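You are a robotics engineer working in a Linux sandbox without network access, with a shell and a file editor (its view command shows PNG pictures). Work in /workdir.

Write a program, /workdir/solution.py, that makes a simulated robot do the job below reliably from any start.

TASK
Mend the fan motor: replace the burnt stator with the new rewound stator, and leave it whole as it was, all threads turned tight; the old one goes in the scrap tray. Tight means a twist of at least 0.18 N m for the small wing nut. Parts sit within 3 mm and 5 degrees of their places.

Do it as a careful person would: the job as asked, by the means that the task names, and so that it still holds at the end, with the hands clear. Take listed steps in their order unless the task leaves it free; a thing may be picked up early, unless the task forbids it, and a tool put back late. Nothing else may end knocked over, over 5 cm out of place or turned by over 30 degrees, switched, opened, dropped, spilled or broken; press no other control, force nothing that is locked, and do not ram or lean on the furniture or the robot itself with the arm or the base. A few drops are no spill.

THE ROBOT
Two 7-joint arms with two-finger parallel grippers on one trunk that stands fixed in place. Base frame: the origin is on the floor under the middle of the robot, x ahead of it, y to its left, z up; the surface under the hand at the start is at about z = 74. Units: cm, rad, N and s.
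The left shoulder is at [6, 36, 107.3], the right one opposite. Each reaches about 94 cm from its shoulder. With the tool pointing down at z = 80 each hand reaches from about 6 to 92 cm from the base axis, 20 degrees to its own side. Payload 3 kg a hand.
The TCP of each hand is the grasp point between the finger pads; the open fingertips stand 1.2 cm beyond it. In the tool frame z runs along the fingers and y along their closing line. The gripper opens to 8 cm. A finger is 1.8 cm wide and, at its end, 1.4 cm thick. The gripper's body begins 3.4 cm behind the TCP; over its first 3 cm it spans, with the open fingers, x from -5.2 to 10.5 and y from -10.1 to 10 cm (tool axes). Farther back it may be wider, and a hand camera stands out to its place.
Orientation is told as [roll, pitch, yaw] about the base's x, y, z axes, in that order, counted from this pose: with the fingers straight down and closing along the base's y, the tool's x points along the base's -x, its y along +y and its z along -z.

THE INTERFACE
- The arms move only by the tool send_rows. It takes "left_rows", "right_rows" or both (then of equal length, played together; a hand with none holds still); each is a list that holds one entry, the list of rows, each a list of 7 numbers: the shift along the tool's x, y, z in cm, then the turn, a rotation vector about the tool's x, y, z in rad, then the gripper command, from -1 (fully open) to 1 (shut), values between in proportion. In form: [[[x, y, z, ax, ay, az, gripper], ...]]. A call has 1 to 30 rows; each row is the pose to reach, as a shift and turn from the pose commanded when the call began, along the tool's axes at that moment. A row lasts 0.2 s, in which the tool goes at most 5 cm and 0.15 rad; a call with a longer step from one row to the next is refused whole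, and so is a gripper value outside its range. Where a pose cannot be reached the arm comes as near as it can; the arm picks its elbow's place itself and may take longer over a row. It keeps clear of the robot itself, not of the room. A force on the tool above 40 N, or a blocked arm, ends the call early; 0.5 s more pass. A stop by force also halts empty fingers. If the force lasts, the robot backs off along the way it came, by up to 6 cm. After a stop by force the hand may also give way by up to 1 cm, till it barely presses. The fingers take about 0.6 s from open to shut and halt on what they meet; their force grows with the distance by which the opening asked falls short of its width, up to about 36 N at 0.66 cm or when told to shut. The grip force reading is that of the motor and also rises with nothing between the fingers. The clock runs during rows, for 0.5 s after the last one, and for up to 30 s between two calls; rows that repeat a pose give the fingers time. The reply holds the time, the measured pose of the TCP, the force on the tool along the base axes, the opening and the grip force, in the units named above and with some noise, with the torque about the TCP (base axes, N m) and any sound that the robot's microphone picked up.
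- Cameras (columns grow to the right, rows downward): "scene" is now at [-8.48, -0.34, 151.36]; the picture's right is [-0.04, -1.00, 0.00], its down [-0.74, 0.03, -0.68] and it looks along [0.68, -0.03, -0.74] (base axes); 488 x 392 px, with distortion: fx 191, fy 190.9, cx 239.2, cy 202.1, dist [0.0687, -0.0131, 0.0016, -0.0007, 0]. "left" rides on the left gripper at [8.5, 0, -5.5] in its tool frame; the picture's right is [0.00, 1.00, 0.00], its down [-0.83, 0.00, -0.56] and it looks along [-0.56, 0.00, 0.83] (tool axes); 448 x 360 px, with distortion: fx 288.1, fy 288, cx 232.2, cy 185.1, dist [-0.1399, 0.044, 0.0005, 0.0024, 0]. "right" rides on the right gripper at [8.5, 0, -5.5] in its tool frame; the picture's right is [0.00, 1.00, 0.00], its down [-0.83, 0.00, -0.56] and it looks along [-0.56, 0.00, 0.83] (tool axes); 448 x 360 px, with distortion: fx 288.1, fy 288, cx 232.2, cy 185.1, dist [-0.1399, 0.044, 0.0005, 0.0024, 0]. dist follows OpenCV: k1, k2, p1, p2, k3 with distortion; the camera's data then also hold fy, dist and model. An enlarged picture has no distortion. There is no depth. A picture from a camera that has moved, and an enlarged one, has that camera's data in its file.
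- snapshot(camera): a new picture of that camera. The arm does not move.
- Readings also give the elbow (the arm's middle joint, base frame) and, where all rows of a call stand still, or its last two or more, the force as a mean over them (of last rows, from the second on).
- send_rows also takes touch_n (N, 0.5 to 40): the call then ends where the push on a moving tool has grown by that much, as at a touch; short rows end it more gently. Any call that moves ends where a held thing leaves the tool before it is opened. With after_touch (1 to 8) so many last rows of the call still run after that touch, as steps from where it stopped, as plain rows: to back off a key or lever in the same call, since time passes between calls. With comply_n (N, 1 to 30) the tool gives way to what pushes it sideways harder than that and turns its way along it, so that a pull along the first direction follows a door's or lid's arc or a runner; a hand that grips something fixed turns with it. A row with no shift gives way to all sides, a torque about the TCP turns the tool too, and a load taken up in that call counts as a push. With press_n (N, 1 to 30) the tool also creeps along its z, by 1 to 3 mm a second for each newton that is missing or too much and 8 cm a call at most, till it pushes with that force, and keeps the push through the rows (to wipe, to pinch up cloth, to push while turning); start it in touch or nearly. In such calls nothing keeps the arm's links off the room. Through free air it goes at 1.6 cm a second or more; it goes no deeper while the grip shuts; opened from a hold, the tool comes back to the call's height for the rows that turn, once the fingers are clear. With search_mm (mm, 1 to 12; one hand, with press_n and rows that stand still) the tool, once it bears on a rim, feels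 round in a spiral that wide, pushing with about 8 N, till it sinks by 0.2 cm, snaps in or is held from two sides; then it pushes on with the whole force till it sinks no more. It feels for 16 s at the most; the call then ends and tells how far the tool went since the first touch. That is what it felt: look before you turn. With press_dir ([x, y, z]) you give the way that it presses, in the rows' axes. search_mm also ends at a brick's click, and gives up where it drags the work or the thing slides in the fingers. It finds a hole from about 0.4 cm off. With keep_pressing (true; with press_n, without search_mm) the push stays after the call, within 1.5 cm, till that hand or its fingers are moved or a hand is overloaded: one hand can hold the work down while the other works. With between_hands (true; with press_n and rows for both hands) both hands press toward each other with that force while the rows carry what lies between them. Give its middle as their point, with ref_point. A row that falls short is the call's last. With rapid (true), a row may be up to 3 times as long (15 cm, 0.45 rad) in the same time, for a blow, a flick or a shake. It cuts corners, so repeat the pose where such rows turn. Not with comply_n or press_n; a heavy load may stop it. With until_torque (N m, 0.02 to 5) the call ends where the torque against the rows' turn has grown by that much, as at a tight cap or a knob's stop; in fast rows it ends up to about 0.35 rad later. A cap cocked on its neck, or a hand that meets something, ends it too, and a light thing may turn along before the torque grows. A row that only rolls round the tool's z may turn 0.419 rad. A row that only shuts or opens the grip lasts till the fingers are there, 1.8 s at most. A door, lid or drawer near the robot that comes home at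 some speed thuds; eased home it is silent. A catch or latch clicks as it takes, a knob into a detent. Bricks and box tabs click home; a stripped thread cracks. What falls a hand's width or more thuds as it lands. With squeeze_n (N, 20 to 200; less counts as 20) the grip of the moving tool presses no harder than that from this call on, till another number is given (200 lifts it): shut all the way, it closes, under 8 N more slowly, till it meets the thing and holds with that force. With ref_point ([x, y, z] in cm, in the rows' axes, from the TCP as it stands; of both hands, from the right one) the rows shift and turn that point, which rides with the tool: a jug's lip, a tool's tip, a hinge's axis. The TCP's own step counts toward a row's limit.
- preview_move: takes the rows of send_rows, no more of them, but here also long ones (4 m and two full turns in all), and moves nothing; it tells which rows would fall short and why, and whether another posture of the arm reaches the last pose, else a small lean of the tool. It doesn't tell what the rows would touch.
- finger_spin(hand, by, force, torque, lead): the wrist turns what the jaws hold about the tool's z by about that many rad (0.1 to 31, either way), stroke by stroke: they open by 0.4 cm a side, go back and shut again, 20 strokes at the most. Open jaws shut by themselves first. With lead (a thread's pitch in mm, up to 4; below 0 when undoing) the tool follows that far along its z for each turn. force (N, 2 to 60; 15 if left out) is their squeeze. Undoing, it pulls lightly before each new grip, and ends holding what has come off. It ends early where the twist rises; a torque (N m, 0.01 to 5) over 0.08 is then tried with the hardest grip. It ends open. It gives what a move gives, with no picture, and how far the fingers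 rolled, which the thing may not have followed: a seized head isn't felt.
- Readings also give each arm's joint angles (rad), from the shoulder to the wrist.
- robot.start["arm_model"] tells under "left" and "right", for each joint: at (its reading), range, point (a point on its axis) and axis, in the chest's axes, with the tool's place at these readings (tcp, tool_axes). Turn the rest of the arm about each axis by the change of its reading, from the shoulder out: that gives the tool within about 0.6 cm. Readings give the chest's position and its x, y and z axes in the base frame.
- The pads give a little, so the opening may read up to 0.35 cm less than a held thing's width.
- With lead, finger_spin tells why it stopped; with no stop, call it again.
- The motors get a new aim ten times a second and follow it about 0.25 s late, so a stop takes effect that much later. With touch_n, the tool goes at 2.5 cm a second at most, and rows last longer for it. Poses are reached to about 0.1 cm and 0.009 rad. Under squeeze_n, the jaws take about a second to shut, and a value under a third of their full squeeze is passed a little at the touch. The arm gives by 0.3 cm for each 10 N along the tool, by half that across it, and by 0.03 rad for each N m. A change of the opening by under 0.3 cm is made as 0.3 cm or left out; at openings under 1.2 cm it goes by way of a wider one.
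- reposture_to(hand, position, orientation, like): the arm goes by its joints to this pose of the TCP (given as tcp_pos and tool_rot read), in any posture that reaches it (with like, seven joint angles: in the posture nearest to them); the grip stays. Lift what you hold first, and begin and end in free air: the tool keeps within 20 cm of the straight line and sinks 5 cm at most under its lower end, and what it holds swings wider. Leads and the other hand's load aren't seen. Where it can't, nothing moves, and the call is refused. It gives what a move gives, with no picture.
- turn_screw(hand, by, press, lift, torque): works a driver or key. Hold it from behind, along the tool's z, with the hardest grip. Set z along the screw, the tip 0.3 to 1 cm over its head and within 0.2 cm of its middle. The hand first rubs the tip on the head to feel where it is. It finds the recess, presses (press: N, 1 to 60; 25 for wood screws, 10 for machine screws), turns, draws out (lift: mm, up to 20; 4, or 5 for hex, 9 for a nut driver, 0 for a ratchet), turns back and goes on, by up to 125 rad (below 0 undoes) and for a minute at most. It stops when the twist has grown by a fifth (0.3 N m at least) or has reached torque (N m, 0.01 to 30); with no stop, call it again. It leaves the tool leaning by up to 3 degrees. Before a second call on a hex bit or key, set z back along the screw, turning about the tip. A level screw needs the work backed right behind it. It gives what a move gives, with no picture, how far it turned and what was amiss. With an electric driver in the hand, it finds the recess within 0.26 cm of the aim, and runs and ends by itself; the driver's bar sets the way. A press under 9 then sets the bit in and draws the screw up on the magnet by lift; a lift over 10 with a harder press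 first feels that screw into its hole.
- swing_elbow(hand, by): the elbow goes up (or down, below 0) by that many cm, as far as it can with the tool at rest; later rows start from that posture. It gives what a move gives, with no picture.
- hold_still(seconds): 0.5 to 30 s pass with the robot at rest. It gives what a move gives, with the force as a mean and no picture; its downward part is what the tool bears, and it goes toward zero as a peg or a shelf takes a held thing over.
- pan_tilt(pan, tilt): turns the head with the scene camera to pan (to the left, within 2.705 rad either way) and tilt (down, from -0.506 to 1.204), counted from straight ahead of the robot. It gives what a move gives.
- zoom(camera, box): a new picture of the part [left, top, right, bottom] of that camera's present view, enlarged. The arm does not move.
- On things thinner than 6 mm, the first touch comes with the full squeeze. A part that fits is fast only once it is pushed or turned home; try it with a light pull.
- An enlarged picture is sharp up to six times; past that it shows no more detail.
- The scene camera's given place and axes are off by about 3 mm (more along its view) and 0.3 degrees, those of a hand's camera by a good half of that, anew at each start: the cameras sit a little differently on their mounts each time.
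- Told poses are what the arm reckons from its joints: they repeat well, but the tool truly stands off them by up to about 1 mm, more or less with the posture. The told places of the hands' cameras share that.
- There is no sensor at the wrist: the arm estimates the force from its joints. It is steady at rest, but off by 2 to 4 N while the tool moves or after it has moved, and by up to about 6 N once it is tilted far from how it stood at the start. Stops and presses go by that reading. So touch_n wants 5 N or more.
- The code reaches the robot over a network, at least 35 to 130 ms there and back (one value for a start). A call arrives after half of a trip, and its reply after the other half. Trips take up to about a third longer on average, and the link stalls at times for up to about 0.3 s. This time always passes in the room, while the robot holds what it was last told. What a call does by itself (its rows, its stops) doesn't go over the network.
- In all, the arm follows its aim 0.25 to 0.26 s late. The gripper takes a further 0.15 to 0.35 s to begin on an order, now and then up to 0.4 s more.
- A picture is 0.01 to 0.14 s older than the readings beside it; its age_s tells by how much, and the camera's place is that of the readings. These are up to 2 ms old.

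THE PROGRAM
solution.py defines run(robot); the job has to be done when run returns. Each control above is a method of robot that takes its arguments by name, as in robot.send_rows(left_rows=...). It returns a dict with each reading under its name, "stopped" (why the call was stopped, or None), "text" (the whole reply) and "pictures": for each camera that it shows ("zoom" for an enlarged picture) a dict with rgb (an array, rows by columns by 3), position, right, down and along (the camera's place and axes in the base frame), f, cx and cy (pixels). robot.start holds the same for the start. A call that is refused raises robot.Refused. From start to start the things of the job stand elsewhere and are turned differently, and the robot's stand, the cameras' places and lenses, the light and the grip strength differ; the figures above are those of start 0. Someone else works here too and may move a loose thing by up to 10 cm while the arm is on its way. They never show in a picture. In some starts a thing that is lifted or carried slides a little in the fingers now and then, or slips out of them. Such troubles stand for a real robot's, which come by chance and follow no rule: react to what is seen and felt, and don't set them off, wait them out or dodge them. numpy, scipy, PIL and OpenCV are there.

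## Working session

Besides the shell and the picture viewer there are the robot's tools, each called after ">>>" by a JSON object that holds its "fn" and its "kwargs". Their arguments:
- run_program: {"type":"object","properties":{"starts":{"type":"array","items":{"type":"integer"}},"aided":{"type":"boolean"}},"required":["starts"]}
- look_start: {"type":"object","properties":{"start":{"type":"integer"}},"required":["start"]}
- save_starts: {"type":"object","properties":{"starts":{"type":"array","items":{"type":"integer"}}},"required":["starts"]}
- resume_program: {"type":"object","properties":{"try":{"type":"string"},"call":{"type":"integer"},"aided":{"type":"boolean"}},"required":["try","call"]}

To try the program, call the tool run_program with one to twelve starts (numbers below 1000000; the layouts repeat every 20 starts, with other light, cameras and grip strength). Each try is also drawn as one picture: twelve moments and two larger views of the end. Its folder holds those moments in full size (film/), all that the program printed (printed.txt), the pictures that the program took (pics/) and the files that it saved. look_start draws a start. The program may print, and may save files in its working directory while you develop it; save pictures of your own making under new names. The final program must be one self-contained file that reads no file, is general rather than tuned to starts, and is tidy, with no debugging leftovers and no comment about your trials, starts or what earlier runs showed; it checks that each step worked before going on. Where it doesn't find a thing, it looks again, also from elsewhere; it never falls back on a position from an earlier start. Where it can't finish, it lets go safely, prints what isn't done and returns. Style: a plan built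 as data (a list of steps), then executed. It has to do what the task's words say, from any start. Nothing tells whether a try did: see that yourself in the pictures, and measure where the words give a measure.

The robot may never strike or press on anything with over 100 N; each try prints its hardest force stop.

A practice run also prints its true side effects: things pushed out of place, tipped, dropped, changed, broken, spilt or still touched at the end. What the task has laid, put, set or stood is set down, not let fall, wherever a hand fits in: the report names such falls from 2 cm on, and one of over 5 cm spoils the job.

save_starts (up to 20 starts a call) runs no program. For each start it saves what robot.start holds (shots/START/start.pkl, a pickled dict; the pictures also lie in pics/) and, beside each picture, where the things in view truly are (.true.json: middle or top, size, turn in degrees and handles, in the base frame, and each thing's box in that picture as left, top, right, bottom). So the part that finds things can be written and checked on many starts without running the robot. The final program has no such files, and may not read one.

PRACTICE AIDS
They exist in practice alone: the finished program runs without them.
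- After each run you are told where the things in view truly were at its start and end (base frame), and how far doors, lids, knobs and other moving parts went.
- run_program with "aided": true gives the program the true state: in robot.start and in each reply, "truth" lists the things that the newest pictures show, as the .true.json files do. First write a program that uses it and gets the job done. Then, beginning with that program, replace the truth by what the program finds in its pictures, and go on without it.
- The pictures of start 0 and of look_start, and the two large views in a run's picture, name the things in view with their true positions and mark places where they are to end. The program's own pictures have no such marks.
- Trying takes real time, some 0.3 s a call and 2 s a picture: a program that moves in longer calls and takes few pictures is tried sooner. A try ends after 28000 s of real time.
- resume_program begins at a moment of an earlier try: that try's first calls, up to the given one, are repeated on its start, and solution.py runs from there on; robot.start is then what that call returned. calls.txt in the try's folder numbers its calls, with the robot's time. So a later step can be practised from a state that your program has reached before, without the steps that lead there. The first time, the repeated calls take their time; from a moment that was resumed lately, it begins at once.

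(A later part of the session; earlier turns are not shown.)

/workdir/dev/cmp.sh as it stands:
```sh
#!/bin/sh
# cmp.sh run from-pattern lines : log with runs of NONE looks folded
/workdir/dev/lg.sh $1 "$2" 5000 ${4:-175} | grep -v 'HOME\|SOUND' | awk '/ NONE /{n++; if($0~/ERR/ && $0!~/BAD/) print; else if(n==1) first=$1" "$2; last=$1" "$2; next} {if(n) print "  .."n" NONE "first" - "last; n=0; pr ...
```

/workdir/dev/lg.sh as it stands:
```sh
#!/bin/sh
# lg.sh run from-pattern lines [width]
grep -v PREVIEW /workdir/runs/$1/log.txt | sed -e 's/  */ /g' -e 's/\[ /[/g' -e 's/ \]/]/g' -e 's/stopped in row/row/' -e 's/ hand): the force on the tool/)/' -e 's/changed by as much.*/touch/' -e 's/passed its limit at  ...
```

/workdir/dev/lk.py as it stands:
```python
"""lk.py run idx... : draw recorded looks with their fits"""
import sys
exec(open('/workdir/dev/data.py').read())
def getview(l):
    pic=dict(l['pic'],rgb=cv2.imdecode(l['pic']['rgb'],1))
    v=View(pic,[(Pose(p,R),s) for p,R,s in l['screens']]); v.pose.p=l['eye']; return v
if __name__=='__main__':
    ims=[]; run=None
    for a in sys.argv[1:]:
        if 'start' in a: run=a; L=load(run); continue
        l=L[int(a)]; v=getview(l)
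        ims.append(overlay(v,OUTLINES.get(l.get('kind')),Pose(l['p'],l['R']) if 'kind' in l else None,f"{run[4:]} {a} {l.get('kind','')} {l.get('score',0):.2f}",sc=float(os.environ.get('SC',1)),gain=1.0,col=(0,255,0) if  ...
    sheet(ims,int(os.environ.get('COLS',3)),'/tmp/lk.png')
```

>>> {"fn": "run_program", "kwargs": {"starts": [72,73,74,75,76,77,78,79,84,85,86,87]}}

```text
start 72: the program ran to its end; ended at 1277 s after 911 calls; force stops 0; side effects: none; picture: runs/040_start72/film.png
truly, at the start (base frame, cm): rewound stator middle [48.9, 17.4, 79.8], turned 15.0 degrees; top cover middle [54.4, 0.0, 81.7], turned -90.0 degrees; clip-on capacitor middle [52.6, -1.5, 86.8], turned -120.0 degrees; small wing nut middle [61.5, 0.0, 83.4], turned -90.0 degrees; small wing nut middle [49.5, 6.9, 83.4], turned -90.0 degrees; small wing nut middle [49.5, -6.9, 83.4], turned -90.0 degrees; burnt stator middle [53.5, 0.0, 82.8], turned -90.0 degrees; scrap top [58.5, -32.0, 74.4], turned -90.0 degrees; scrap tray middle [58.5, -32.0, 75.5], turned -90.0 degrees; motor housing middle [53.5, 0.0, 80.0], turned -90.0 degrees; stator rest block middle [58.5, 30.0, 75.3], turned -90.0 degrees; motor leaflet middle [80.2, 4.1, 87.3], turned -87.0 degrees
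truly, at the end (base frame, cm): rewound stator middle [53.4, -0.1, 82.8], turned 14.0 degrees; top cover middle [54.4, -0.1, 81.7], turned -92.0 degrees; clip-on capacitor middle [52.5, -1.5, 86.8], turned -122.0 degrees; small wing nut middle [61.4, -0.4, 83.4], turned 7.0 degrees; small wing nut middle [49.6, 7.0, 83.4], turned 114.0 degrees; small wing nut middle [49.1, -6.8, 83.4], turned 57.0 degrees; burnt stator middle [58.6, -32.0, 80.2], turned -29.0 degrees; scrap top [58.5, -32.0, 74.4], turned -90.0 degrees; stator rest block middle [58.5, 30.0, 75.3], turned -90.0 degrees; scrap tray middle [58.5, -32.0, 75.5], turned -90.0 degrees
screw on second nut: the second nut slipped in the fingers
screw on second nut: the second nut slipped in the fingers

start 73: the program ran to its end; ended at 686 s after 513 calls; force stops 0; side effects: none; picture: runs/040_start73/film.png
truly, at the start (base frame, cm): rewound stator middle [46.8, 28.0, 81.7], turned -86.0 degrees; top cover middle [54.4, 0.0, 81.7], turned -90.0 degrees; clip-on capacitor middle [52.6, -1.5, 86.8], turned -120.0 degrees; small wing nut middle [61.5, 0.0, 83.4], turned -90.0 degrees; small wing nut middle [49.5, 6.9, 83.4], turned -90.0 degrees; small wing nut middle [49.5, -6.9, 83.4], turned -90.0 degrees; burnt stator middle [53.5, 0.0, 82.8], turned -90.0 degrees; scrap top [58.5, -32.0, 74.4], turned -90.0 degrees; scrap tray middle [58.5, -32.0, 75.5], turned -90.0 degrees; motor housing middle [53.5, 0.0, 80.0], turned -90.0 degrees; stator rest block middle [46.8, 28.0, 75.3], turned -86.0 degrees
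truly, at the end (base frame, cm): rewound stator middle [46.8, 28.0, 81.7], turned -86.0 degrees; upper bearing middle [80.0, -35.7, 74.5], turned -99.0 degrees; thrust ring middle [43.6, -38.6, 74.3], turned -89.0 degrees; top cover middle [69.7, 34.3, 76.5], turned -89.0 degrees; clip-on capacitor middle [59.5, 16.0, 76.6], turned -120.0 degrees; small wing nut middle [66.0, -16.1, 74.9], turned 62.0 degrees; small wing nut middle [43.5, 14.6, 74.9], turned -179.0 degrees; small wing nut middle [43.4, -19.1, 74.9], turned 117.0 degrees; burnt stator middle [53.3, -1.1, 83.2], turned 158.0 degrees; scrap top [58.5, -32.0, 74.4], turned -90.0 degrees; stator rest block middle [46.8, 28.0, 75.3], turned -86.0 degrees; scrap tray middle [58.5, -32.0, 75.5], turned -90.0 degrees
scrap burnt stator: the burnt stator slipped in the fingers
scrap burnt stator: the burnt stator is no longer under the hand
scrap burnt stator: the burnt stator is no longer under the hand
scrap burnt stator: the burnt stator is no longer under the hand
scrap burnt stator: the burnt stator is no longer under the hand
scrap burnt stator: the burnt stator is no longer under the hand
scrap burnt stator: the burnt stator is no longer under the hand
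scrap burnt stator: the burnt stator is no longer under the hand
scrap burnt stator: the burnt stator is no longer under the hand
Not done: scrap burnt stator

start 74: the program ran to its end; ended at 1249 s after 952 calls; force stops 0; side effects: none; picture: runs/040_start74/film.png
truly, at the start (base frame, cm): rewound stator middle [66.6, 11.9, 79.8], turned -105.0 degrees; top cover middle [59.4, -5.0, 81.7], turned -90.0 degrees; clip-on capacitor middle [57.6, -6.5, 86.8], turned -120.0 degrees; small wing nut middle [66.5, -5.0, 83.4], turned -90.0 degrees; small wing nut middle [54.5, -11.9, 83.4], turned -90.0 degrees; scrap top [63.5, -37.0, 74.4], turned -90.0 degrees; scrap tray middle [63.5, -37.0, 75.5], turned -90.0 degrees; stator rest block middle [63.5, 25.0, 75.3], turned -90.0 degrees; motor housing middle [58.5, -5.0, 80.0], turned -90.0 degrees; motor leaflet middle [89.4, 3.6, 87.3], turned -93.0 degrees
truly, at the end (base frame, cm): rewound stator middle [58.3, -5.0, 82.8], turned -108.0 degrees; top cover middle [59.3, -5.0, 81.7], turned -93.0 degrees; clip-on capacitor middle [57.4, -6.4, 86.8], turned -122.0 degrees; small wing nut middle [66.3, -5.4, 83.4], turned -2.0 degrees; small wing nut middle [54.0, -11.7, 83.4], turned 49.0 degrees; burnt stator middle [63.6, -37.1, 80.2], turned -162.0 degrees; scrap top [63.5, -37.0, 74.4], turned -90.0 degrees; scrap tray middle [63.5, -37.0, 75.5], turned -90.0 degrees; stator rest block middle [63.5, 25.0, 75.3], turned -90.0 degrees
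fit thrust ring: the thrust ring is no longer under the hand

start 75: the program ran to its end; ended at 1217 s after 886 calls; force stops 0; side effects: none; picture: runs/040_start75/film.png
truly, at the start (base frame, cm): rewound stator middle [49.9, 18.6, 79.8], turned -49.0 degrees; top cover middle [59.4, 0.0, 81.7], turned -90.0 degrees; clip-on capacitor middle [57.6, -1.5, 86.8], turned -120.0 degrees; small wing nut middle [66.5, 0.0, 83.4], turned -90.0 degrees; small wing nut middle [54.5, 6.9, 83.4], turned -90.0 degrees; small wing nut middle [54.5, -6.9, 83.4], turned -90.0 degrees; burnt stator middle [58.5, 0.0, 82.8], turned -90.0 degrees; scrap top [63.5, -32.0, 74.4], turned -90.0 degrees; stator rest block middle [63.5, 30.0, 75.3], turned -90.0 degrees; scrap tray middle [63.5, -32.0, 75.5], turned -90.0 degrees; motor housing middle [58.5, 0.0, 80.0], turned -90.0 degrees
truly, at the end (base frame, cm): rewound stator middle [58.2, 0.2, 82.8], turned -46.0 degrees; top cover middle [59.2, 0.2, 81.7], turned -91.0 degrees; clip-on capacitor middle [57.3, -1.2, 86.7], turned -121.0 degrees; small wing nut middle [66.2, 0.1, 83.4], turned -2.0 degrees; small wing nut middle [54.3, 7.2, 83.4], turned 127.0 degrees; small wing nut middle [54.1, -6.6, 83.4], turned 61.0 degrees; burnt stator middle [63.6, -32.1, 80.2], turned 169.0 degrees; scrap top [63.5, -32.0, 74.4], turned -90.0 degrees; scrap tray middle [63.5, -32.0, 75.5], turned -90.0 degrees; stator rest block middle [63.5, 30.0, 75.3], turned -90.0 degrees

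start 76: the program ran to its end; ended at 1265 s after 963 calls; force stops 0; side effects: none; picture: runs/040_start76/film.png
truly, at the start (base frame, cm): rewound stator middle [57.5, 21.5, 79.8], turned 178.0 degrees; top cover middle [44.4, 5.0, 81.7], turned -90.0 degrees; clip-on capacitor middle [42.6, 3.5, 86.8], turned -120.0 degrees; small wing nut middle [51.5, 5.0, 83.4], turned -90.0 degrees; small wing nut middle [39.5, 11.9, 83.4], turned -90.0 degrees; small wing nut middle [39.5, -1.9, 83.4], turned -90.0 degrees; burnt stator middle [43.5, 5.0, 82.8], turned -90.0 degrees; scrap top [48.5, -27.0, 74.4], turned -90.0 degrees; stator rest block middle [48.5, 35.0, 75.3], turned -90.0 degrees; motor housing middle [43.5, 5.0, 80.0], turned -90.0 degrees; scrap tray middle [48.5, -27.0, 75.5], turned -90.0 degrees; motor leaflet middle [75.6, 11.6, 87.3], turned -86.0 degrees
truly, at the end (base frame, cm): rewound stator middle [43.5, 4.8, 82.8], turned 178.0 degrees; top cover middle [44.5, 4.7, 81.7], turned -92.0 degrees; clip-on capacitor middle [42.6, 3.3, 86.8], turned -122.0 degrees; small wing nut middle [51.5, 4.5, 83.4], turned 4.0 degrees; small wing nut middle [39.8, 11.8, 83.4], turned 112.0 degrees; small wing nut middle [39.3, -2.0, 83.4], turned 53.0 degrees; burnt stator middle [48.4, -27.1, 80.2], turned -22.0 degrees; scrap top [48.5, -27.0, 74.4], turned -90.0 degrees; stator rest block middle [48.5, 35.0, 75.3], turned -90.0 degrees; scrap tray middle [48.5, -27.0, 75.5], turned -90.0 degrees; motor housing middle [43.5, 4.7, 80.0], turned -92.0 degrees

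start 77: the program ran to its end; ended at 1216 s after 911 calls; force stops 0; side effects: none; picture: runs/040_start77/film.png
truly, at the start (base frame, cm): rewound stator middle [44.5, 16.0, 79.8], turned 26.0 degrees; top cover middle [54.4, -5.0, 81.7], turned -90.0 degrees; clip-on capacitor middle [52.6, -6.5, 86.8], turned -120.0 degrees; small wing nut middle [61.5, -5.0, 83.4], turned -90.0 degrees; small wing nut middle [49.5, 1.9, 83.4], turned -90.0 degrees; small wing nut middle [49.5, -11.9, 83.4], turned -90.0 degrees; burnt stator middle [53.5, -5.0, 82.8], turned -90.0 degrees; scrap top [58.5, -37.0, 74.4], turned -90.0 degrees; stator rest block middle [58.5, 25.0, 75.3], turned -90.0 degrees; scrap tray middle [58.5, -37.0, 75.5], turned -90.0 degrees; motor housing middle [53.5, -5.0, 80.0], turned -90.0 degrees; motor leaflet middle [83.4, -6.5, 87.3], turned -93.0 degrees
truly, at the end (base frame, cm): rewound stator middle [53.2, -4.9, 82.8], turned 30.0 degrees; top cover middle [54.1, -4.9, 81.7], turned -91.0 degrees; clip-on capacitor middle [52.3, -6.4, 86.8], turned -121.0 degrees; small wing nut middle [61.2, -5.1, 83.4], turned -9.0 degrees; small wing nut middle [49.4, 2.1, 83.4], turned 127.0 degrees; small wing nut middle [49.1, -11.8, 83.4], turned 62.0 degrees; burnt stator middle [58.6, -37.0, 80.2], turned 176.0 degrees; scrap top [58.5, -37.0, 74.4], turned -90.0 degrees; scrap tray middle [58.5, -37.0, 75.5], turned -90.0 degrees; stator rest block middle [58.5, 25.0, 75.3], turned -90.0 degrees

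start 78: the program ran to its end; ended at 1189 s after 893 calls; force stops 0; side effects: none; picture: runs/040_start78/film.png
truly, at the start (base frame, cm): rewound stator middle [64.9, 7.2, 79.8], turned 164.0 degrees; top cover middle [54.4, -10.0, 81.7], turned -90.0 degrees; clip-on capacitor middle [52.6, -11.5, 86.8], turned -120.0 degrees; small wing nut middle [61.5, -10.0, 83.4], turned -90.0 degrees; small wing nut middle [49.5, -3.1, 83.4], turned -90.0 degrees; small wing nut middle [49.5, -16.9, 83.4], turned -90.0 degrees; burnt stator middle [53.5, -10.0, 82.8], turned -90.0 degrees; scrap top [58.5, -42.0, 74.4], turned -90.0 degrees; scrap tray middle [58.5, -42.0, 75.5], turned -90.0 degrees; stator rest block middle [58.5, 20.0, 75.3], turned -90.0 degrees; motor housing middle [53.5, -10.0, 80.0], turned -90.0 degrees
truly, at the end (base frame, cm): rewound stator middle [53.1, -10.0, 82.8], turned 162.0 degrees; top cover middle [54.1, -10.0, 81.7], turned -92.0 degrees; clip-on capacitor middle [52.2, -11.4, 86.8], turned -122.0 degrees; small wing nut middle [61.1, -10.2, 83.4], turned 1.0 degrees; small wing nut middle [49.3, -2.9, 83.4], turned 115.0 degrees; small wing nut middle [48.9, -16.8, 83.4], turned 54.0 degrees; burnt stator middle [58.5, -42.1, 80.2], turned 178.0 degrees; scrap top [58.5, -42.0, 74.4], turned -90.0 degrees; scrap tray middle [58.5, -42.0, 75.5], turned -90.0 degrees; stator rest block middle [58.5, 20.0, 75.3], turned -90.0 degrees; motor housing middle [53.1, -10.0, 80.0], turned -92.0 degrees

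start 79: the program ran to its end; ended at 1267 s after 952 calls; force stops 1, the hardest at 40 N; side effects: none; picture: runs/040_start79/film.png
truly, at the start (base frame, cm): rewound stator middle [44.2, 16.5, 79.8], turned 175.0 degrees; top cover middle [44.4, 0.0, 81.7], turned -90.0 degrees; clip-on capacitor middle [42.6, -1.5, 86.8], turned -120.0 degrees; small wing nut middle [51.5, 0.0, 83.4], turned -90.0 degrees; small wing nut middle [39.5, -6.9, 83.4], turned -90.0 degrees; burnt stator middle [43.5, 0.0, 82.8], turned -90.0 degrees; scrap top [48.5, -32.0, 74.4], turned -90.0 degrees; motor leaflet middle [74.4, 6.6, 87.3], turned -94.0 degrees; stator rest block middle [48.5, 30.0, 75.3], turned -90.0 degrees; scrap tray middle [48.5, -32.0, 75.5], turned -90.0 degrees; motor housing middle [43.5, 0.0, 80.0], turned -90.0 degrees
truly, at the end (base frame, cm): rewound stator middle [43.5, -0.3, 82.8], turned 179.0 degrees; top cover middle [44.5, -0.3, 81.7], turned -92.0 degrees; clip-on capacitor middle [42.6, -1.8, 86.8], turned -122.0 degrees; small wing nut middle [39.3, -7.1, 83.4], turned 46.0 degrees; burnt stator middle [48.6, -32.1, 80.2], turned -133.0 degrees; scrap top [48.5, -32.0, 74.4], turned -90.0 degrees; stator rest block middle [48.5, 30.0, 75.3], turned -90.0 degrees; scrap tray middle [48.5, -32.0, 75.5], turned -90.0 degrees
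unscrew third nut: the right arm stopped: stopped in row 2 (right hand): the force on the tool passed its limit at 40 N (the readings are from

start 84: the program ran to its end; ended at 1274 s after 911 calls; force stops 0; side effects: none; picture: runs/040_start84/film.png
truly, at the start (base frame, cm): rewound stator middle [78.7, 34.1, 81.7], turned -83.0 degrees; top cover middle [64.5, 5.0, 81.7], turned -90.0 degrees; clip-on capacitor middle [62.6, 3.5, 86.8], turned -120.0 degrees; small wing nut middle [71.5, 5.0, 83.4], turned -90.0 degrees; small wing nut middle [59.5, 11.9, 83.4], turned -90.0 degrees; small wing nut middle [59.5, -1.9, 83.4], turned -90.0 degrees; burnt stator middle [63.5, 5.0, 82.8], turned -90.0 degrees; scrap top [68.5, -27.0, 74.4], turned -90.0 degrees; scrap tray middle [68.5, -27.0, 75.5], turned -90.0 degrees; motor housing middle [63.5, 5.0, 80.0], turned -90.0 degrees; motor leaflet middle [91.1, -4.5, 87.3], turned -89.0 degrees
truly, at the end (base frame, cm): rewound stator middle [63.4, 4.9, 82.8], turned -92.0 degrees; top cover middle [64.3, 4.9, 81.7], turned -92.0 degrees; clip-on capacitor middle [62.5, 3.5, 86.8], turned -122.0 degrees; small wing nut middle [71.4, 4.6, 83.4], turned 2.0 degrees; small wing nut middle [59.7, 12.0, 83.4], turned 126.0 degrees; small wing nut middle [59.2, -1.9, 83.4], turned 54.0 degrees; burnt stator middle [68.6, -27.0, 80.2], turned 2.0 degrees; scrap top [68.5, -27.0, 74.4], turned -90.0 degrees; scrap tray middle [68.5, -27.0, 75.5], turned -90.0 degrees

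start 85: the program ran to its end; ended at 1295 s after 923 calls; force stops 0; side effects: none; picture: runs/040_start85/film.png
truly, at the start (base frame, cm): rewound stator middle [65.4, 18.7, 81.7], turned -115.0 degrees; top cover middle [59.4, -5.0, 81.7], turned -90.0 degrees; clip-on capacitor middle [57.6, -6.5, 86.8], turned -120.0 degrees; small wing nut middle [66.5, -5.0, 83.4], turned -90.0 degrees; small wing nut middle [54.5, 1.9, 83.4], turned -90.0 degrees; small wing nut middle [54.5, -11.9, 83.4], turned -90.0 degrees; burnt stator middle [58.5, -5.0, 82.8], turned -90.0 degrees; scrap top [63.5, -37.0, 74.4], turned -90.0 degrees; stator rest block middle [65.4, 18.7, 75.3], turned -115.0 degrees; motor housing middle [58.5, -5.0, 80.0], turned -90.0 degrees; scrap tray middle [63.5, -37.0, 75.5], turned -90.0 degrees; motor leaflet middle [89.0, -1.2, 87.3], turned -102.0 degrees
truly, at the end (base frame, cm): rewound stator middle [58.5, -4.9, 82.8], turned -121.0 degrees; top cover middle [59.5, -4.9, 81.7], turned -90.0 degrees; clip-on capacitor middle [57.7, -6.4, 86.8], turned -120.0 degrees; small wing nut middle [66.5, -4.9, 83.4], turned -3.0 degrees; small wing nut middle [54.6, 2.0, 83.4], turned 122.0 degrees; small wing nut middle [54.5, -11.8, 83.4], turned 57.0 degrees; burnt stator middle [63.7, -37.1, 80.2], turned -167.0 degrees; scrap top [63.5, -37.0, 74.4], turned -90.0 degrees; scrap tray middle [63.5, -37.0, 75.5], turned -90.0 degrees; stator rest block middle [65.4, 18.7, 75.3], turned -115.0 degrees

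start 86: the program ran to its end; ended at 1253 s after 966 calls; force stops 0; side effects: none; picture: runs/040_start86/film.png
truly, at the start (base frame, cm): rewound stator middle [45.7, 20.1, 79.8], turned 13.0 degrees; top cover middle [54.4, 0.0, 81.7], turned -90.0 degrees; clip-on capacitor middle [52.6, -1.5, 86.8], turned -120.0 degrees; small wing nut middle [61.5, 0.0, 83.4], turned -90.0 degrees; small wing nut middle [49.5, 6.9, 83.4], turned -90.0 degrees; small wing nut middle [49.5, -6.9, 83.4], turned -90.0 degrees; burnt stator middle [53.5, 0.0, 82.8], turned -90.0 degrees; scrap top [58.5, -32.0, 74.4], turned -90.0 degrees; stator rest block middle [58.5, 30.0, 75.3], turned -90.0 degrees; motor leaflet middle [79.9, 1.8, 87.3], turned -86.0 degrees; motor housing middle [53.5, 0.0, 80.0], turned -90.0 degrees; scrap tray middle [58.5, -32.0, 75.5], turned -90.0 degrees
truly, at the end (base frame, cm): rewound stator middle [53.4, 0.2, 82.8], turned 13.0 degrees; top cover middle [54.4, 0.2, 81.7], turned -92.0 degrees; clip-on capacitor middle [52.5, -1.3, 86.8], turned -121.0 degrees; small wing nut middle [49.7, 7.3, 83.4], turned 123.0 degrees; small wing nut middle [49.2, -6.5, 83.4], turned 52.0 degrees; burnt stator middle [58.4, -32.1, 80.2], turned -142.0 degrees; scrap top [58.5, -32.0, 74.4], turned -90.0 degrees; stator rest block middle [58.5, 30.0, 75.3], turned -90.0 degrees; scrap tray middle [58.5, -32.0, 75.5], turned -90.0 degrees

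start 87: the program ran to its end; ended at 1331 s after 965 calls; force stops 1, the hardest at 40 N; side effects: none; picture: runs/040_start87/film.png
truly, at the start (base frame, cm): rewound stator middle [57.3, 24.8, 81.7], turned -98.0 degrees; top cover middle [64.5, 5.0, 81.7], turned -90.0 degrees; clip-on capacitor middle [62.6, 3.5, 86.8], turned -120.0 degrees; small wing nut middle [71.5, 5.0, 83.4], turned -90.0 degrees; small wing nut middle [59.5, 11.9, 83.4], turned -90.0 degrees; small wing nut middle [59.5, -1.9, 83.4], turned -90.0 degrees; burnt stator middle [63.5, 5.0, 82.8], turned -90.0 degrees; scrap top [68.5, -27.0, 74.4], turned -90.0 degrees; stator rest block middle [57.3, 24.8, 75.3], turned -98.0 degrees; motor housing middle [63.5, 5.0, 80.0], turned -90.0 degrees; scrap tray middle [68.5, -27.0, 75.5], turned -90.0 degrees
truly, at the end (base frame, cm): rewound stator middle [63.6, 4.9, 82.8], turned -107.0 degrees; top cover middle [64.6, 4.9, 81.7], turned -91.0 degrees; clip-on capacitor middle [62.7, 3.4, 86.8], turned -121.0 degrees; small wing nut middle [71.5, 4.8, 83.4], turned -2.0 degrees; small wing nut middle [59.7, 11.9, 83.4], turned 117.0 degrees; small wing nut middle [59.4, -1.9, 83.4], turned 55.0 degrees; burnt stator middle [68.4, -27.2, 80.2], turned 5.0 degrees; scrap top [68.5, -27.0, 74.4], turned -90.0 degrees; stator rest block middle [57.3, 24.8, 75.3], turned -98.0 degrees; scrap tray middle [68.5, -27.0, 75.5], turned -90.0 degrees
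fit cover: the cover is no longer under the hand
```

```bash
cd /workdir; dev/cmp.sh 040_start73 'done: 14' 45
```

```text
done: 14 pull off bearing t=573.2 calls=413
 choose burnt stator right yaw 30 -> [5.05 -32.05 74.42] yaw 29 0.1s
 #141 578.9 r stator ok 0.81 p=[53.62 -0.01 77.05] yaw 1 tilt 0.4 d=[0.14 0.02 0.01] w=4.06
 #142 590.4 r stator ok 0.72 p=[53.67 0.12 81.92] yaw 1 tilt 0.5 d=[-0.01 0.04 -0.02] w=1.5
 591.8 r [] p=[53.59 0.03 95.46] yaw=30.0 F=[0.4 1.2 1.] w=0.0 row 2 (right hand): the held thing left the tool; the commanded pose is now the
scrap burnt stator: the burnt stator slipped in the fingers
 #144 604.5 l stator ok 0.67 p=[53.18 -0.39 76.75] yaw 1 tilt 0.7 d=[-0.3 -0.36 -2.19] w=7.94
 FOUND burnt stator rel=[-0.3 -0.36 2.71] r=0.5 tilt 1 mounted True
 choose burnt stator right yaw 30 -> [5.05 -32.05 74.42] yaw 29 0.1s
  ..2 NONE #145 615.5 - #147 615.5
 #148 615.5 r spot stator ok 0.60 p=[54.41 0.44 77.18] yaw -56 tilt 22.8 d=[1.23 0.83 0.44] w=3.99
 FOUND burnt stator rel=[0.93 0.47 3.15] r=1.0 tilt 23 mounted False
 choose burnt stator right yaw 28 -> [5.05 -32.05 74.42] yaw 24 0.1s
 #149 620.6 r stator ok 0.51 p=[58.97 0.97 76.78] yaw 6 tilt 21.8 d=[4.55 0.53 -0.41] w=3.99
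 choose burnt stator right yaw 29 -> [5.05 -32.05 74.42] yaw 24 0.1s
 #150 622.3 r stator ok 0.44 p=[57.66 1.32 76.64] yaw 7 tilt 22.3 d=[-1.31 0.34 -0.14] w=3.99
 choose burnt stator right yaw 29 -> [5.05 -32.05 74.42] yaw 23 0.1s
 #151 623.6 r stator ok 0.48 p=[58.02 1.64 76.79] yaw 8 tilt 23.9 d=[0.36 0.32 0.15] w=3.99
  ..1 NONE #152 626.2 - #152 626.2
scrap burnt stator: the burnt stator is no longer under the hand
 choose burnt stator right yaw 29 -> [5.05 -32.05 74.42] yaw 37 0.1s
 #153 631.0 r stator ok 0.52 p=[57.89 1.61 76.8] yaw 8 tilt 23.6 d=[-0.13 -0.03 0.01] w=3.99
  ..1 NONE #154 633.6 - #154 633.6
scrap burnt stator: the burnt stator is no longer under the hand
 choose burnt stator right yaw 29 -> [5.05 -32.05 74.42] yaw 37 0.1s
 #155 638.4 r stator ok 0.50 p=[58.02 1.65 76.78] yaw 8 tilt 23.8 d=[0.13 0.04 -0.02] w=3.99
  ..1 NONE #156 641.1 - #156 641.1
scrap burnt stator: the burnt stator is no longer under the hand
 choose burnt stator right yaw 29 -> [5.05 -32.05 74.42] yaw 37 0.1s
 #157 645.6 r stator ok 0.51 p=[57.94 1.6 76.85] yaw 8 tilt 23.9 d=[-0.08 -0.05 0.07] w=3.99
  ..1 NONE #158 648.3 - #158 648.3
scrap burnt stator: the burnt stator is no longer under the hand
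 choose burnt stator right yaw 29 -> [5.05 -32.05 74.42] yaw 37 0.1s
 #159 653.0 r stator ok 0.48 p=[57.81 1.62 76.84] yaw 8 tilt 23.7 d=[-0.12 0.02 -0.01] w=3.99
  ..1 NONE #160 655.6 - #160 655.6
scrap burnt stator: the burnt stator is no longer under the hand
 choose burnt stator right yaw 29 -> [5.05 -32.05 74.42] yaw 37 0.1s
 #161 660.4 r stator ok 0.48 p=[57.6 1.53 76.79] yaw 8 tilt 22.8 d=[-0.21 -0.09 -0.05] w=3.99
  ..1 NONE #162 663.0 - #162 663.0
scrap burnt stator: the burnt stator is no longer under the hand
 choose burnt stator right yaw 29 -> [5.05 -32.05 74.42] yaw 37 0.1s
 #163 667.8 r stator ok 0.50 p=[57.67 1.53 76.69] yaw 7 tilt 22.6 d=[0.07 -0. -0.1] w=3.99
  ..1 NONE #164 670.4 - #164 670.4
scrap burnt stator: the burnt stator is no longer under the hand
 choose burnt stator right yaw 29 -> [5.05 -32.05 74.42] yaw 23 0.1s
```

```bash
cd /workdir && for s in 72 74 79 87; do echo == $s; grep -n -B6 -A8 '^[a-z].*: the ' runs/040_start$s/log.txt | grep -v PREVIEW | sed -e 's/  */ /g' | cut -c1-170 | head -34; done
```

```text
== 72
227-done: 23 fit cover t=717.1 calls=496
228- HOME right [-0.09 -0.61 -0.03 2.73 -0.02 1.02 -0.11]
229- choose second nut left yaw -89 -> [-4.24 6.79 83.09] yaw -113 0.0s
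230- #141 725.7 l measure nut ok 0.67 p=[46.44 39.81 74. ] yaw -179 tilt 0.3 d=[-0.03 -0.01 0.02] 0.1s w=4.62
231- #142 727.6 l measure nut ok 0.62 p=[46.44 39.84 74.03] yaw -180 tilt 0.5 d=[0.01 0.03 0.03] 0.1s w=4.62
232- 736.6 l [] p=[46.45 39.88 79.01] yaw=-89.7 F=[-0.5 1.3 0.3] w=2.32 stopped in row 2 (left hand): the held thing left the tool; the commanded pose is now the 
233:screw on second nut: the second nut slipped in the fingers
234:screw on second nut: the second nut slipped in the fingers
235- #144 751.5 l spot nut ok 0.60 p=[46.5 39.88 73.99] yaw 180 tilt 1.6 d=[ 0.1 0.08 -0. ] 2.5s w=7.97
236- FOUND second nut rel=[-6.99 39.96 -0. ] r=40.6 tilt 0 mounted False
237- choose second nut left yaw -90 -> [-4.24 6.79 83.09] yaw -113 0.0s
238- #145 763.9 l measure nut ok 0.63 p=[46.51 39.85 74.03] yaw -180 tilt 0.7 d=[ 0.01 -0.03 0.04] 0.3s w=4.56
239- #146 765.9 l measure nut ok 0.60 p=[46.52 39.86 74.02] yaw -180 tilt 0.5 d=[ 0.02 0.01 -0.01] 0.2s w=4.56
240- #147 773.5 l measure nut ok 0.63 p=[46.56 39.77 76.87] yaw -179 tilt 2.6 d=[ 0.04 -0.11 -0.13] 0.2s w=3.29
241- #148 778.0 l measure cover ok 0.79 p=[53.52 -0.09 79.24] yaw 2 tilt 0.1 d=[ 0.04 -0.02 0.04] 0.1s w=3.29
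242- #149 779.2 l measure stud ok 0.60 p=[49.22 6.65 82.51] yaw 2 tilt 0.0 d=[-0.07 -0.04 0.01] 0.0s w=3.29
== 74
245- choose thrust ring left yaw 90 -> [ 0. 0. 82.32] yaw 90 0.1s
246- #149 653.9 l measure housing ok 0.72 p=[58.49 -4.89 74.14] yaw 2 tilt 0.2 d=[-0.06 -0.02 0.12] 0.3s w=3.99
247- #150 653.9 l measure shaft ok 0.58 p=[58.47 -4.9 77.16] yaw 2 tilt 0.0 d=[-0.02 -0.01 0.14] 0.0s w=3.99
248- choose thrust ring left yaw 90 -> [ 0. 0. 82.32] yaw 90 0.1s
249- #151 659.2 l measure ring ok 0.87 p=[51.99 34.11 74. ] yaw 2 tilt 0.3 d=[ 0.01 -0.04 -0.02] 0.1s w=4.79
250- #152 661.7 l measure ring NONE 0.07 p=[52.2 35.31 74.03] yaw 2 tilt 0.2 d=[0.21 1.2 0.03] 0.1s w=4.79
251:fit thrust ring: the thrust ring is no longer under the hand
252- choose thrust ring left yaw 90 -> [ 0. 0. 82.32] yaw 90 0.1s
253- #153 669.0 l measure housing ok 0.83 p=[58.47 -4.87 74.15] yaw 2 tilt 0.1 d=[-0.02 0.02 0.13] 0.2s w=6.3
254- #154 669.0 l measure shaft ok 0.59 p=[58.44 -4.93 77.15] yaw 2 tilt 0.0 d=[-0.03 -0.06 0.12] 0.0s w=6.3
255- choose thrust ring left yaw 90 -> [ 0. 0. 82.32] yaw 90 0.1s
256- #155 674.3 l measure ring NONE 0.06 p=[50.98 33.99 74.04] yaw 2 tilt 0.1 d=[-1.02 -0.11 0.04] 0.1s w=4.79
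257- #157 674.3 l spot ring NONE 0.28 p=[61.65 29.22 75.64] yaw -5 tilt 97.5 d=[1.25 1.42 1.61] 0.4s w=4.79
258- #158 674.3 l spot ring NONE 0.06 p=[58.76 22.95 75.6 ] yaw 84 tilt 100.9 d=[ 0.36 -1.25 1.57] 0.4s w=4.79
259- #159 674.3 l spot ring NONE 0.22 p=[58.9 21.18 75.52] yaw 118 tilt 90.2 d=[ 0.5 -0.23 1.49] 0.3s w=4.79
== 79
62- #45 128.4 r measure nut ok 0.49 p=[39.52 -6.89 82.63] yaw -90 tilt 0.1 d=[-0.03 0.01 0.06] 0.2s w=4.58
63- WRENCH third nut 0.33 113:-0.08 105:-0.06 98:-0.11 89:-0.06 122:-0.19 155:-0.12 30:-0.15
64-done: 8 slacken third nut t=156.9 calls=128
65- #46 162.1 r measure cover ok 0.76 p=[43.58 0.05 79.34] yaw -1 tilt 0.4 d=[0. 0.04 0.07] 0.1s w=4.61
66- #47 162.1 r measure nut ok 0.66 p=[39.5 -6.91 82.65] yaw 24 tilt 0.1 d=[-0.02 -0.07 0.04] 0.2s w=4.61
67- 180.2 r [] p=[40.51 -9.23 85.13] yaw=59.8 F=[-3.4 -0.2 4.8] w=0.0 stopped in row 2 (right hand): the force on the tool passed its limit at 40 N (the reading
68:unscrew third nut: the right arm stopped: stopped in row 2 (right hand): the force on the tool passed its limit at 40 N (the readings are from
69- #48 184.5 r measure cover ok 0.69 p=[43.68 -0.46 79.33] yaw -0 tilt 0.1 d=[ 0.09 -0.52 0.06] 0.1s w=4.61
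70- #49 184.5 r measure nut ok 0.71 p=[39.57 -7.27 83.11] yaw 165 tilt 0.1 d=[-0.05 0.09 -0.06] 0.2s w=4.61
71- #50 197.0 r measure cover ok 0.70 p=[43.68 -0.49 79.33] yaw -1 tilt 0.1 d=[ 0. -0.02 0.06] 0.1s w=4.58
72- #51 197.0 r measure nut ok 0.63 p=[39.57 -7.27 83.14] yaw 118 tilt 0.2 d=[ 0. 0.08 -0.03] 0.2s w=4.58
73- #52 204.9 r measure nut ok 0.63 p=[39.54 -7.32 84.68] yaw 118 tilt 0.4 d=[-0.04 -0.04 0.01] 0.3s w=3.31
74- choose third nut right yaw 28 -> [ -8.48 -18.51 74.07] yaw 28 0.1s
75- #53 209.6 r measure nut ok 0.63 p=[ 35.22 -18.96 75.6 ] yaw 118 tilt 1.5 d=[ 0.01 -0.01 -0.02] 0.3s w=3.31
76- 212.8 r [('touch_n', 6)] p=[ 35.21 -19.03 76.05] yaw=27.0 F=[-1.1 -1.4 2.1] w=3.31 stopped in row 7 (right hand): the force on the tool changed by as much as was aske
== 87
237- choose cover right yaw -90 -> [ 0. 0. 79.17] yaw -91 0.1s
238- #146 717.8 r measure housing ok 0.71 p=[63.35 4.93 73.92] yaw 1 tilt 0.3 d=[-0.02 0.04 -0.05] 0.2s w=4.0
239- #147 717.8 r measure shaft ok 0.75 p=[63.42 4.92 77.1 ] yaw 1 tilt 0.0 d=[ 0.07 -0.01 0.13] 0.0s w=4.0
240- choose cover right yaw -90 -> [ 0. 0. 79.17] yaw -90 0.0s
241- #148 722.8 r measure cover ok 0.92 p=[ 49.17 -27.42 74.02] yaw 2 tilt 0.2 d=[0.04 0.01 0.06] 0.2s w=6.51
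242- #149 726.5 r measure cover NONE 0.12 p=[ 46.53 -29.63 73.86] yaw 15 tilt 1.3 d=[-2.65 -2.21 -0.16] 0.2s w=6.51
243:fit cover: the cover is no longer under the hand
244- choose cover right yaw -90 -> [ 0. 0. 79.17] yaw -90 0.0s
245- #150 734.6 r measure housing ok 0.79 p=[63.35 4.92 74.02] yaw 1 tilt 0.0 d=[-0. -0.01 0.05] 0.2s w=8.0
246- #151 734.6 r measure shaft ok 0.78 p=[63.42 4.91 77.14] yaw 1 tilt 0.0 d=[ 0.07 -0.01 0.16] 0.0s w=8.0
247- choose cover right yaw -90 -> [ 0. 0. 79.17] yaw -90 0.0s
248- #152 739.6 r measure cover NONE 0.07 p=[ 49.76 -29.51 73.99] yaw 9 tilt 1.0 d=[ 0.59 -2.08 -0.03] 0.2s w=6.51
249- #154 739.6 r spot cover NONE 0.35 p=[ 47.81 -34.96 74.01] yaw 2 tilt 0.6 d=[ 0.61 -3.56 0.04] 0.8s w=6.51
250- #155 739.6 r measure cover NONE 0.00 p=[63.35 4.92 82.17] yaw 1 tilt 0.0 d=[0. 0. 0.] 0.5s w=6.51
251- #156 739.6 r spot cover NONE 0.21 p=[ 49.77 -33.62 74.12] yaw 25 tilt 15.5 d=[ 0.6 -6.2 0.12] 1.3s w=6.51
```

```bash
cd /workdir && SC=1 COLS=3 python dev/lk.py 040_start73 144 145 148 149 151 152
```

```text
(no output)
```

View /tmp/lk.png

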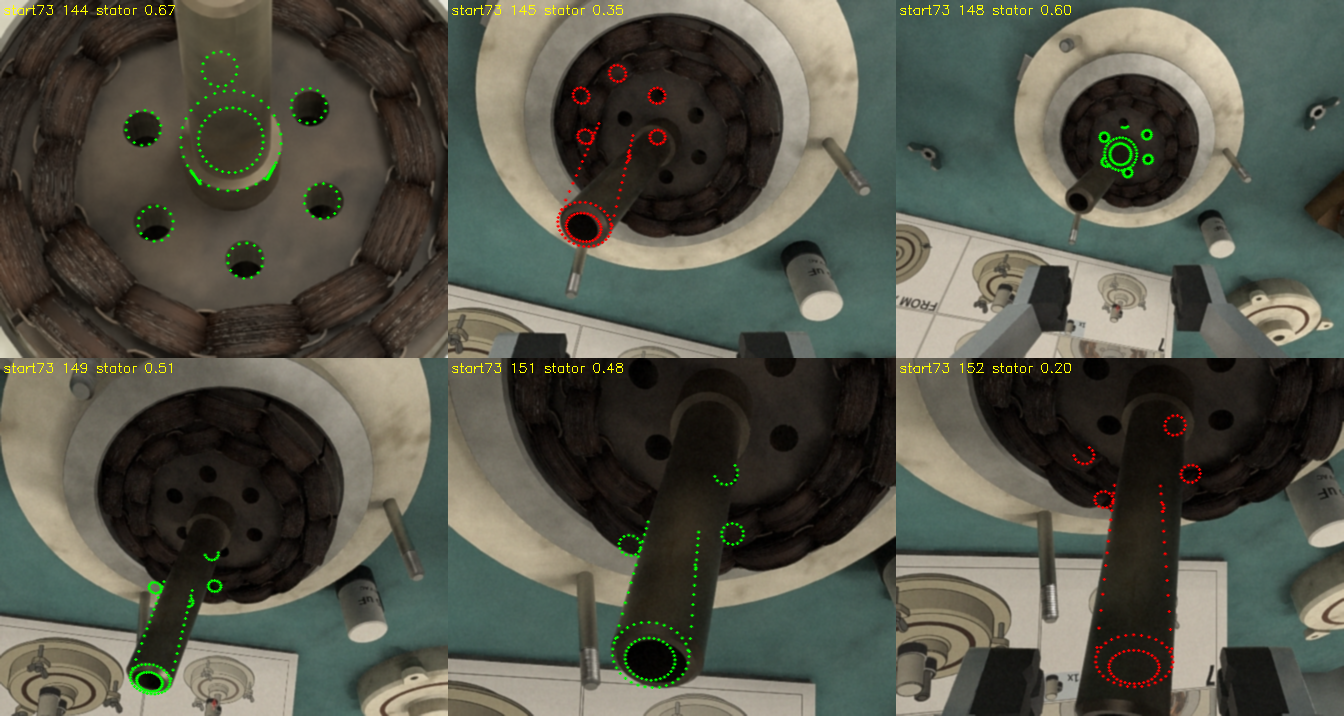

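```bash
cd /workdir && for d in runs/03[1-8]_* runs/040_*; do [ -f $d/log.txt ] || continue; grep -q INJECTED $d/log.txt && continue; grep -v PREVIEW $d/log.txt | awk -v d=$(basename $d) '/ measure .* ok /{if($0~/w=4|w=5|w=6/) pk=$0} /the held thing left/{match(pk,/p=\[[^]]*\]/); a=substr(pk,RSTART,RLENGTH); split(pk,q," "); match($0,/p=\[[^]]*\]/); b=substr($0,RSTART,RLENGTH); match($0,/row [0-9]+/); print d,q[5],"picked",q[2],a,"lost",$1,b,substr($0,RSTART,RLENGTH); f=1} /FOUND/{if(f) print "      ",$0; f=0}' | sed 's/  */ /g'; done
```

```text
035_start45 capacitor picked 60.9 p=[58.44 -5.11 84.19] lost 76.4 p=[53.55 -2.7 93.25] row 4
035_start50 nut picked 244.1 p=[71.48 10.1 83.14] lost 259.0 p=[50.51 17.54 86.04] row 13
035_start51 nut picked 726.7 p=[48.43 25. 74.01] lost 735.9 p=[48.43 25.02 79.06] row 2
038_start52 bearing picked 646.3 p=[74.43 36.98 73.96] lost 656.4 p=[70.24 29.28 90.23] row 5
 FOUND bearing rel=[18.15 31.37 -0.03] r=36.2 tilt 10 mounted False
038_start55 nut picked 199.8 p=[54.49 -6.99 83.08] lost 212.7 p=[ 49.79 -17.43 81.81] row 8
 FOUND third nut rel=[ -7.74 -15.1 0.01] r=17.0 tilt 0 mounted False
038_start55 nut picked 728.9 p=[66.07 17.51 74.03] lost 738.9 p=[58.13 10.64 87.11] row 7
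 FOUND second nut rel=[ 1.74 12.14 -0. ] r=12.3 tilt 0 mounted False
038_start58 stator picked 494.9 p=[53.53 -9.63 77.07] lost 505.5 p=[53.63 -9.69 92.23] row 4
 FOUND burnt stator rel=[0.12 0.29 3.13] r=0.3 tilt 0 mounted True
038_start58 cover picked 701.0 p=[46.48 37.04 77. ] lost 702.7 p=[47.54 29.59 83.48] row 4
 FOUND cover rel=[-6.31 44.52 -0.12] r=45.0 tilt 0 mounted False
040_start72 nut picked 727.6 p=[46.44 39.84 74.03] lost 736.6 p=[46.45 39.88 79.01] row 2
 FOUND second nut rel=[-6.99 39.96 -0. ] r=40.6 tilt 0 mounted False
040_start73 stator picked 578.9 p=[53.62 -0.01 77.05] lost 591.8 p=[53.59 0.03 95.46] row 2
 FOUND burnt stator rel=[-0.3 -0.36 2.71] r=0.5 tilt 1 mounted True
```

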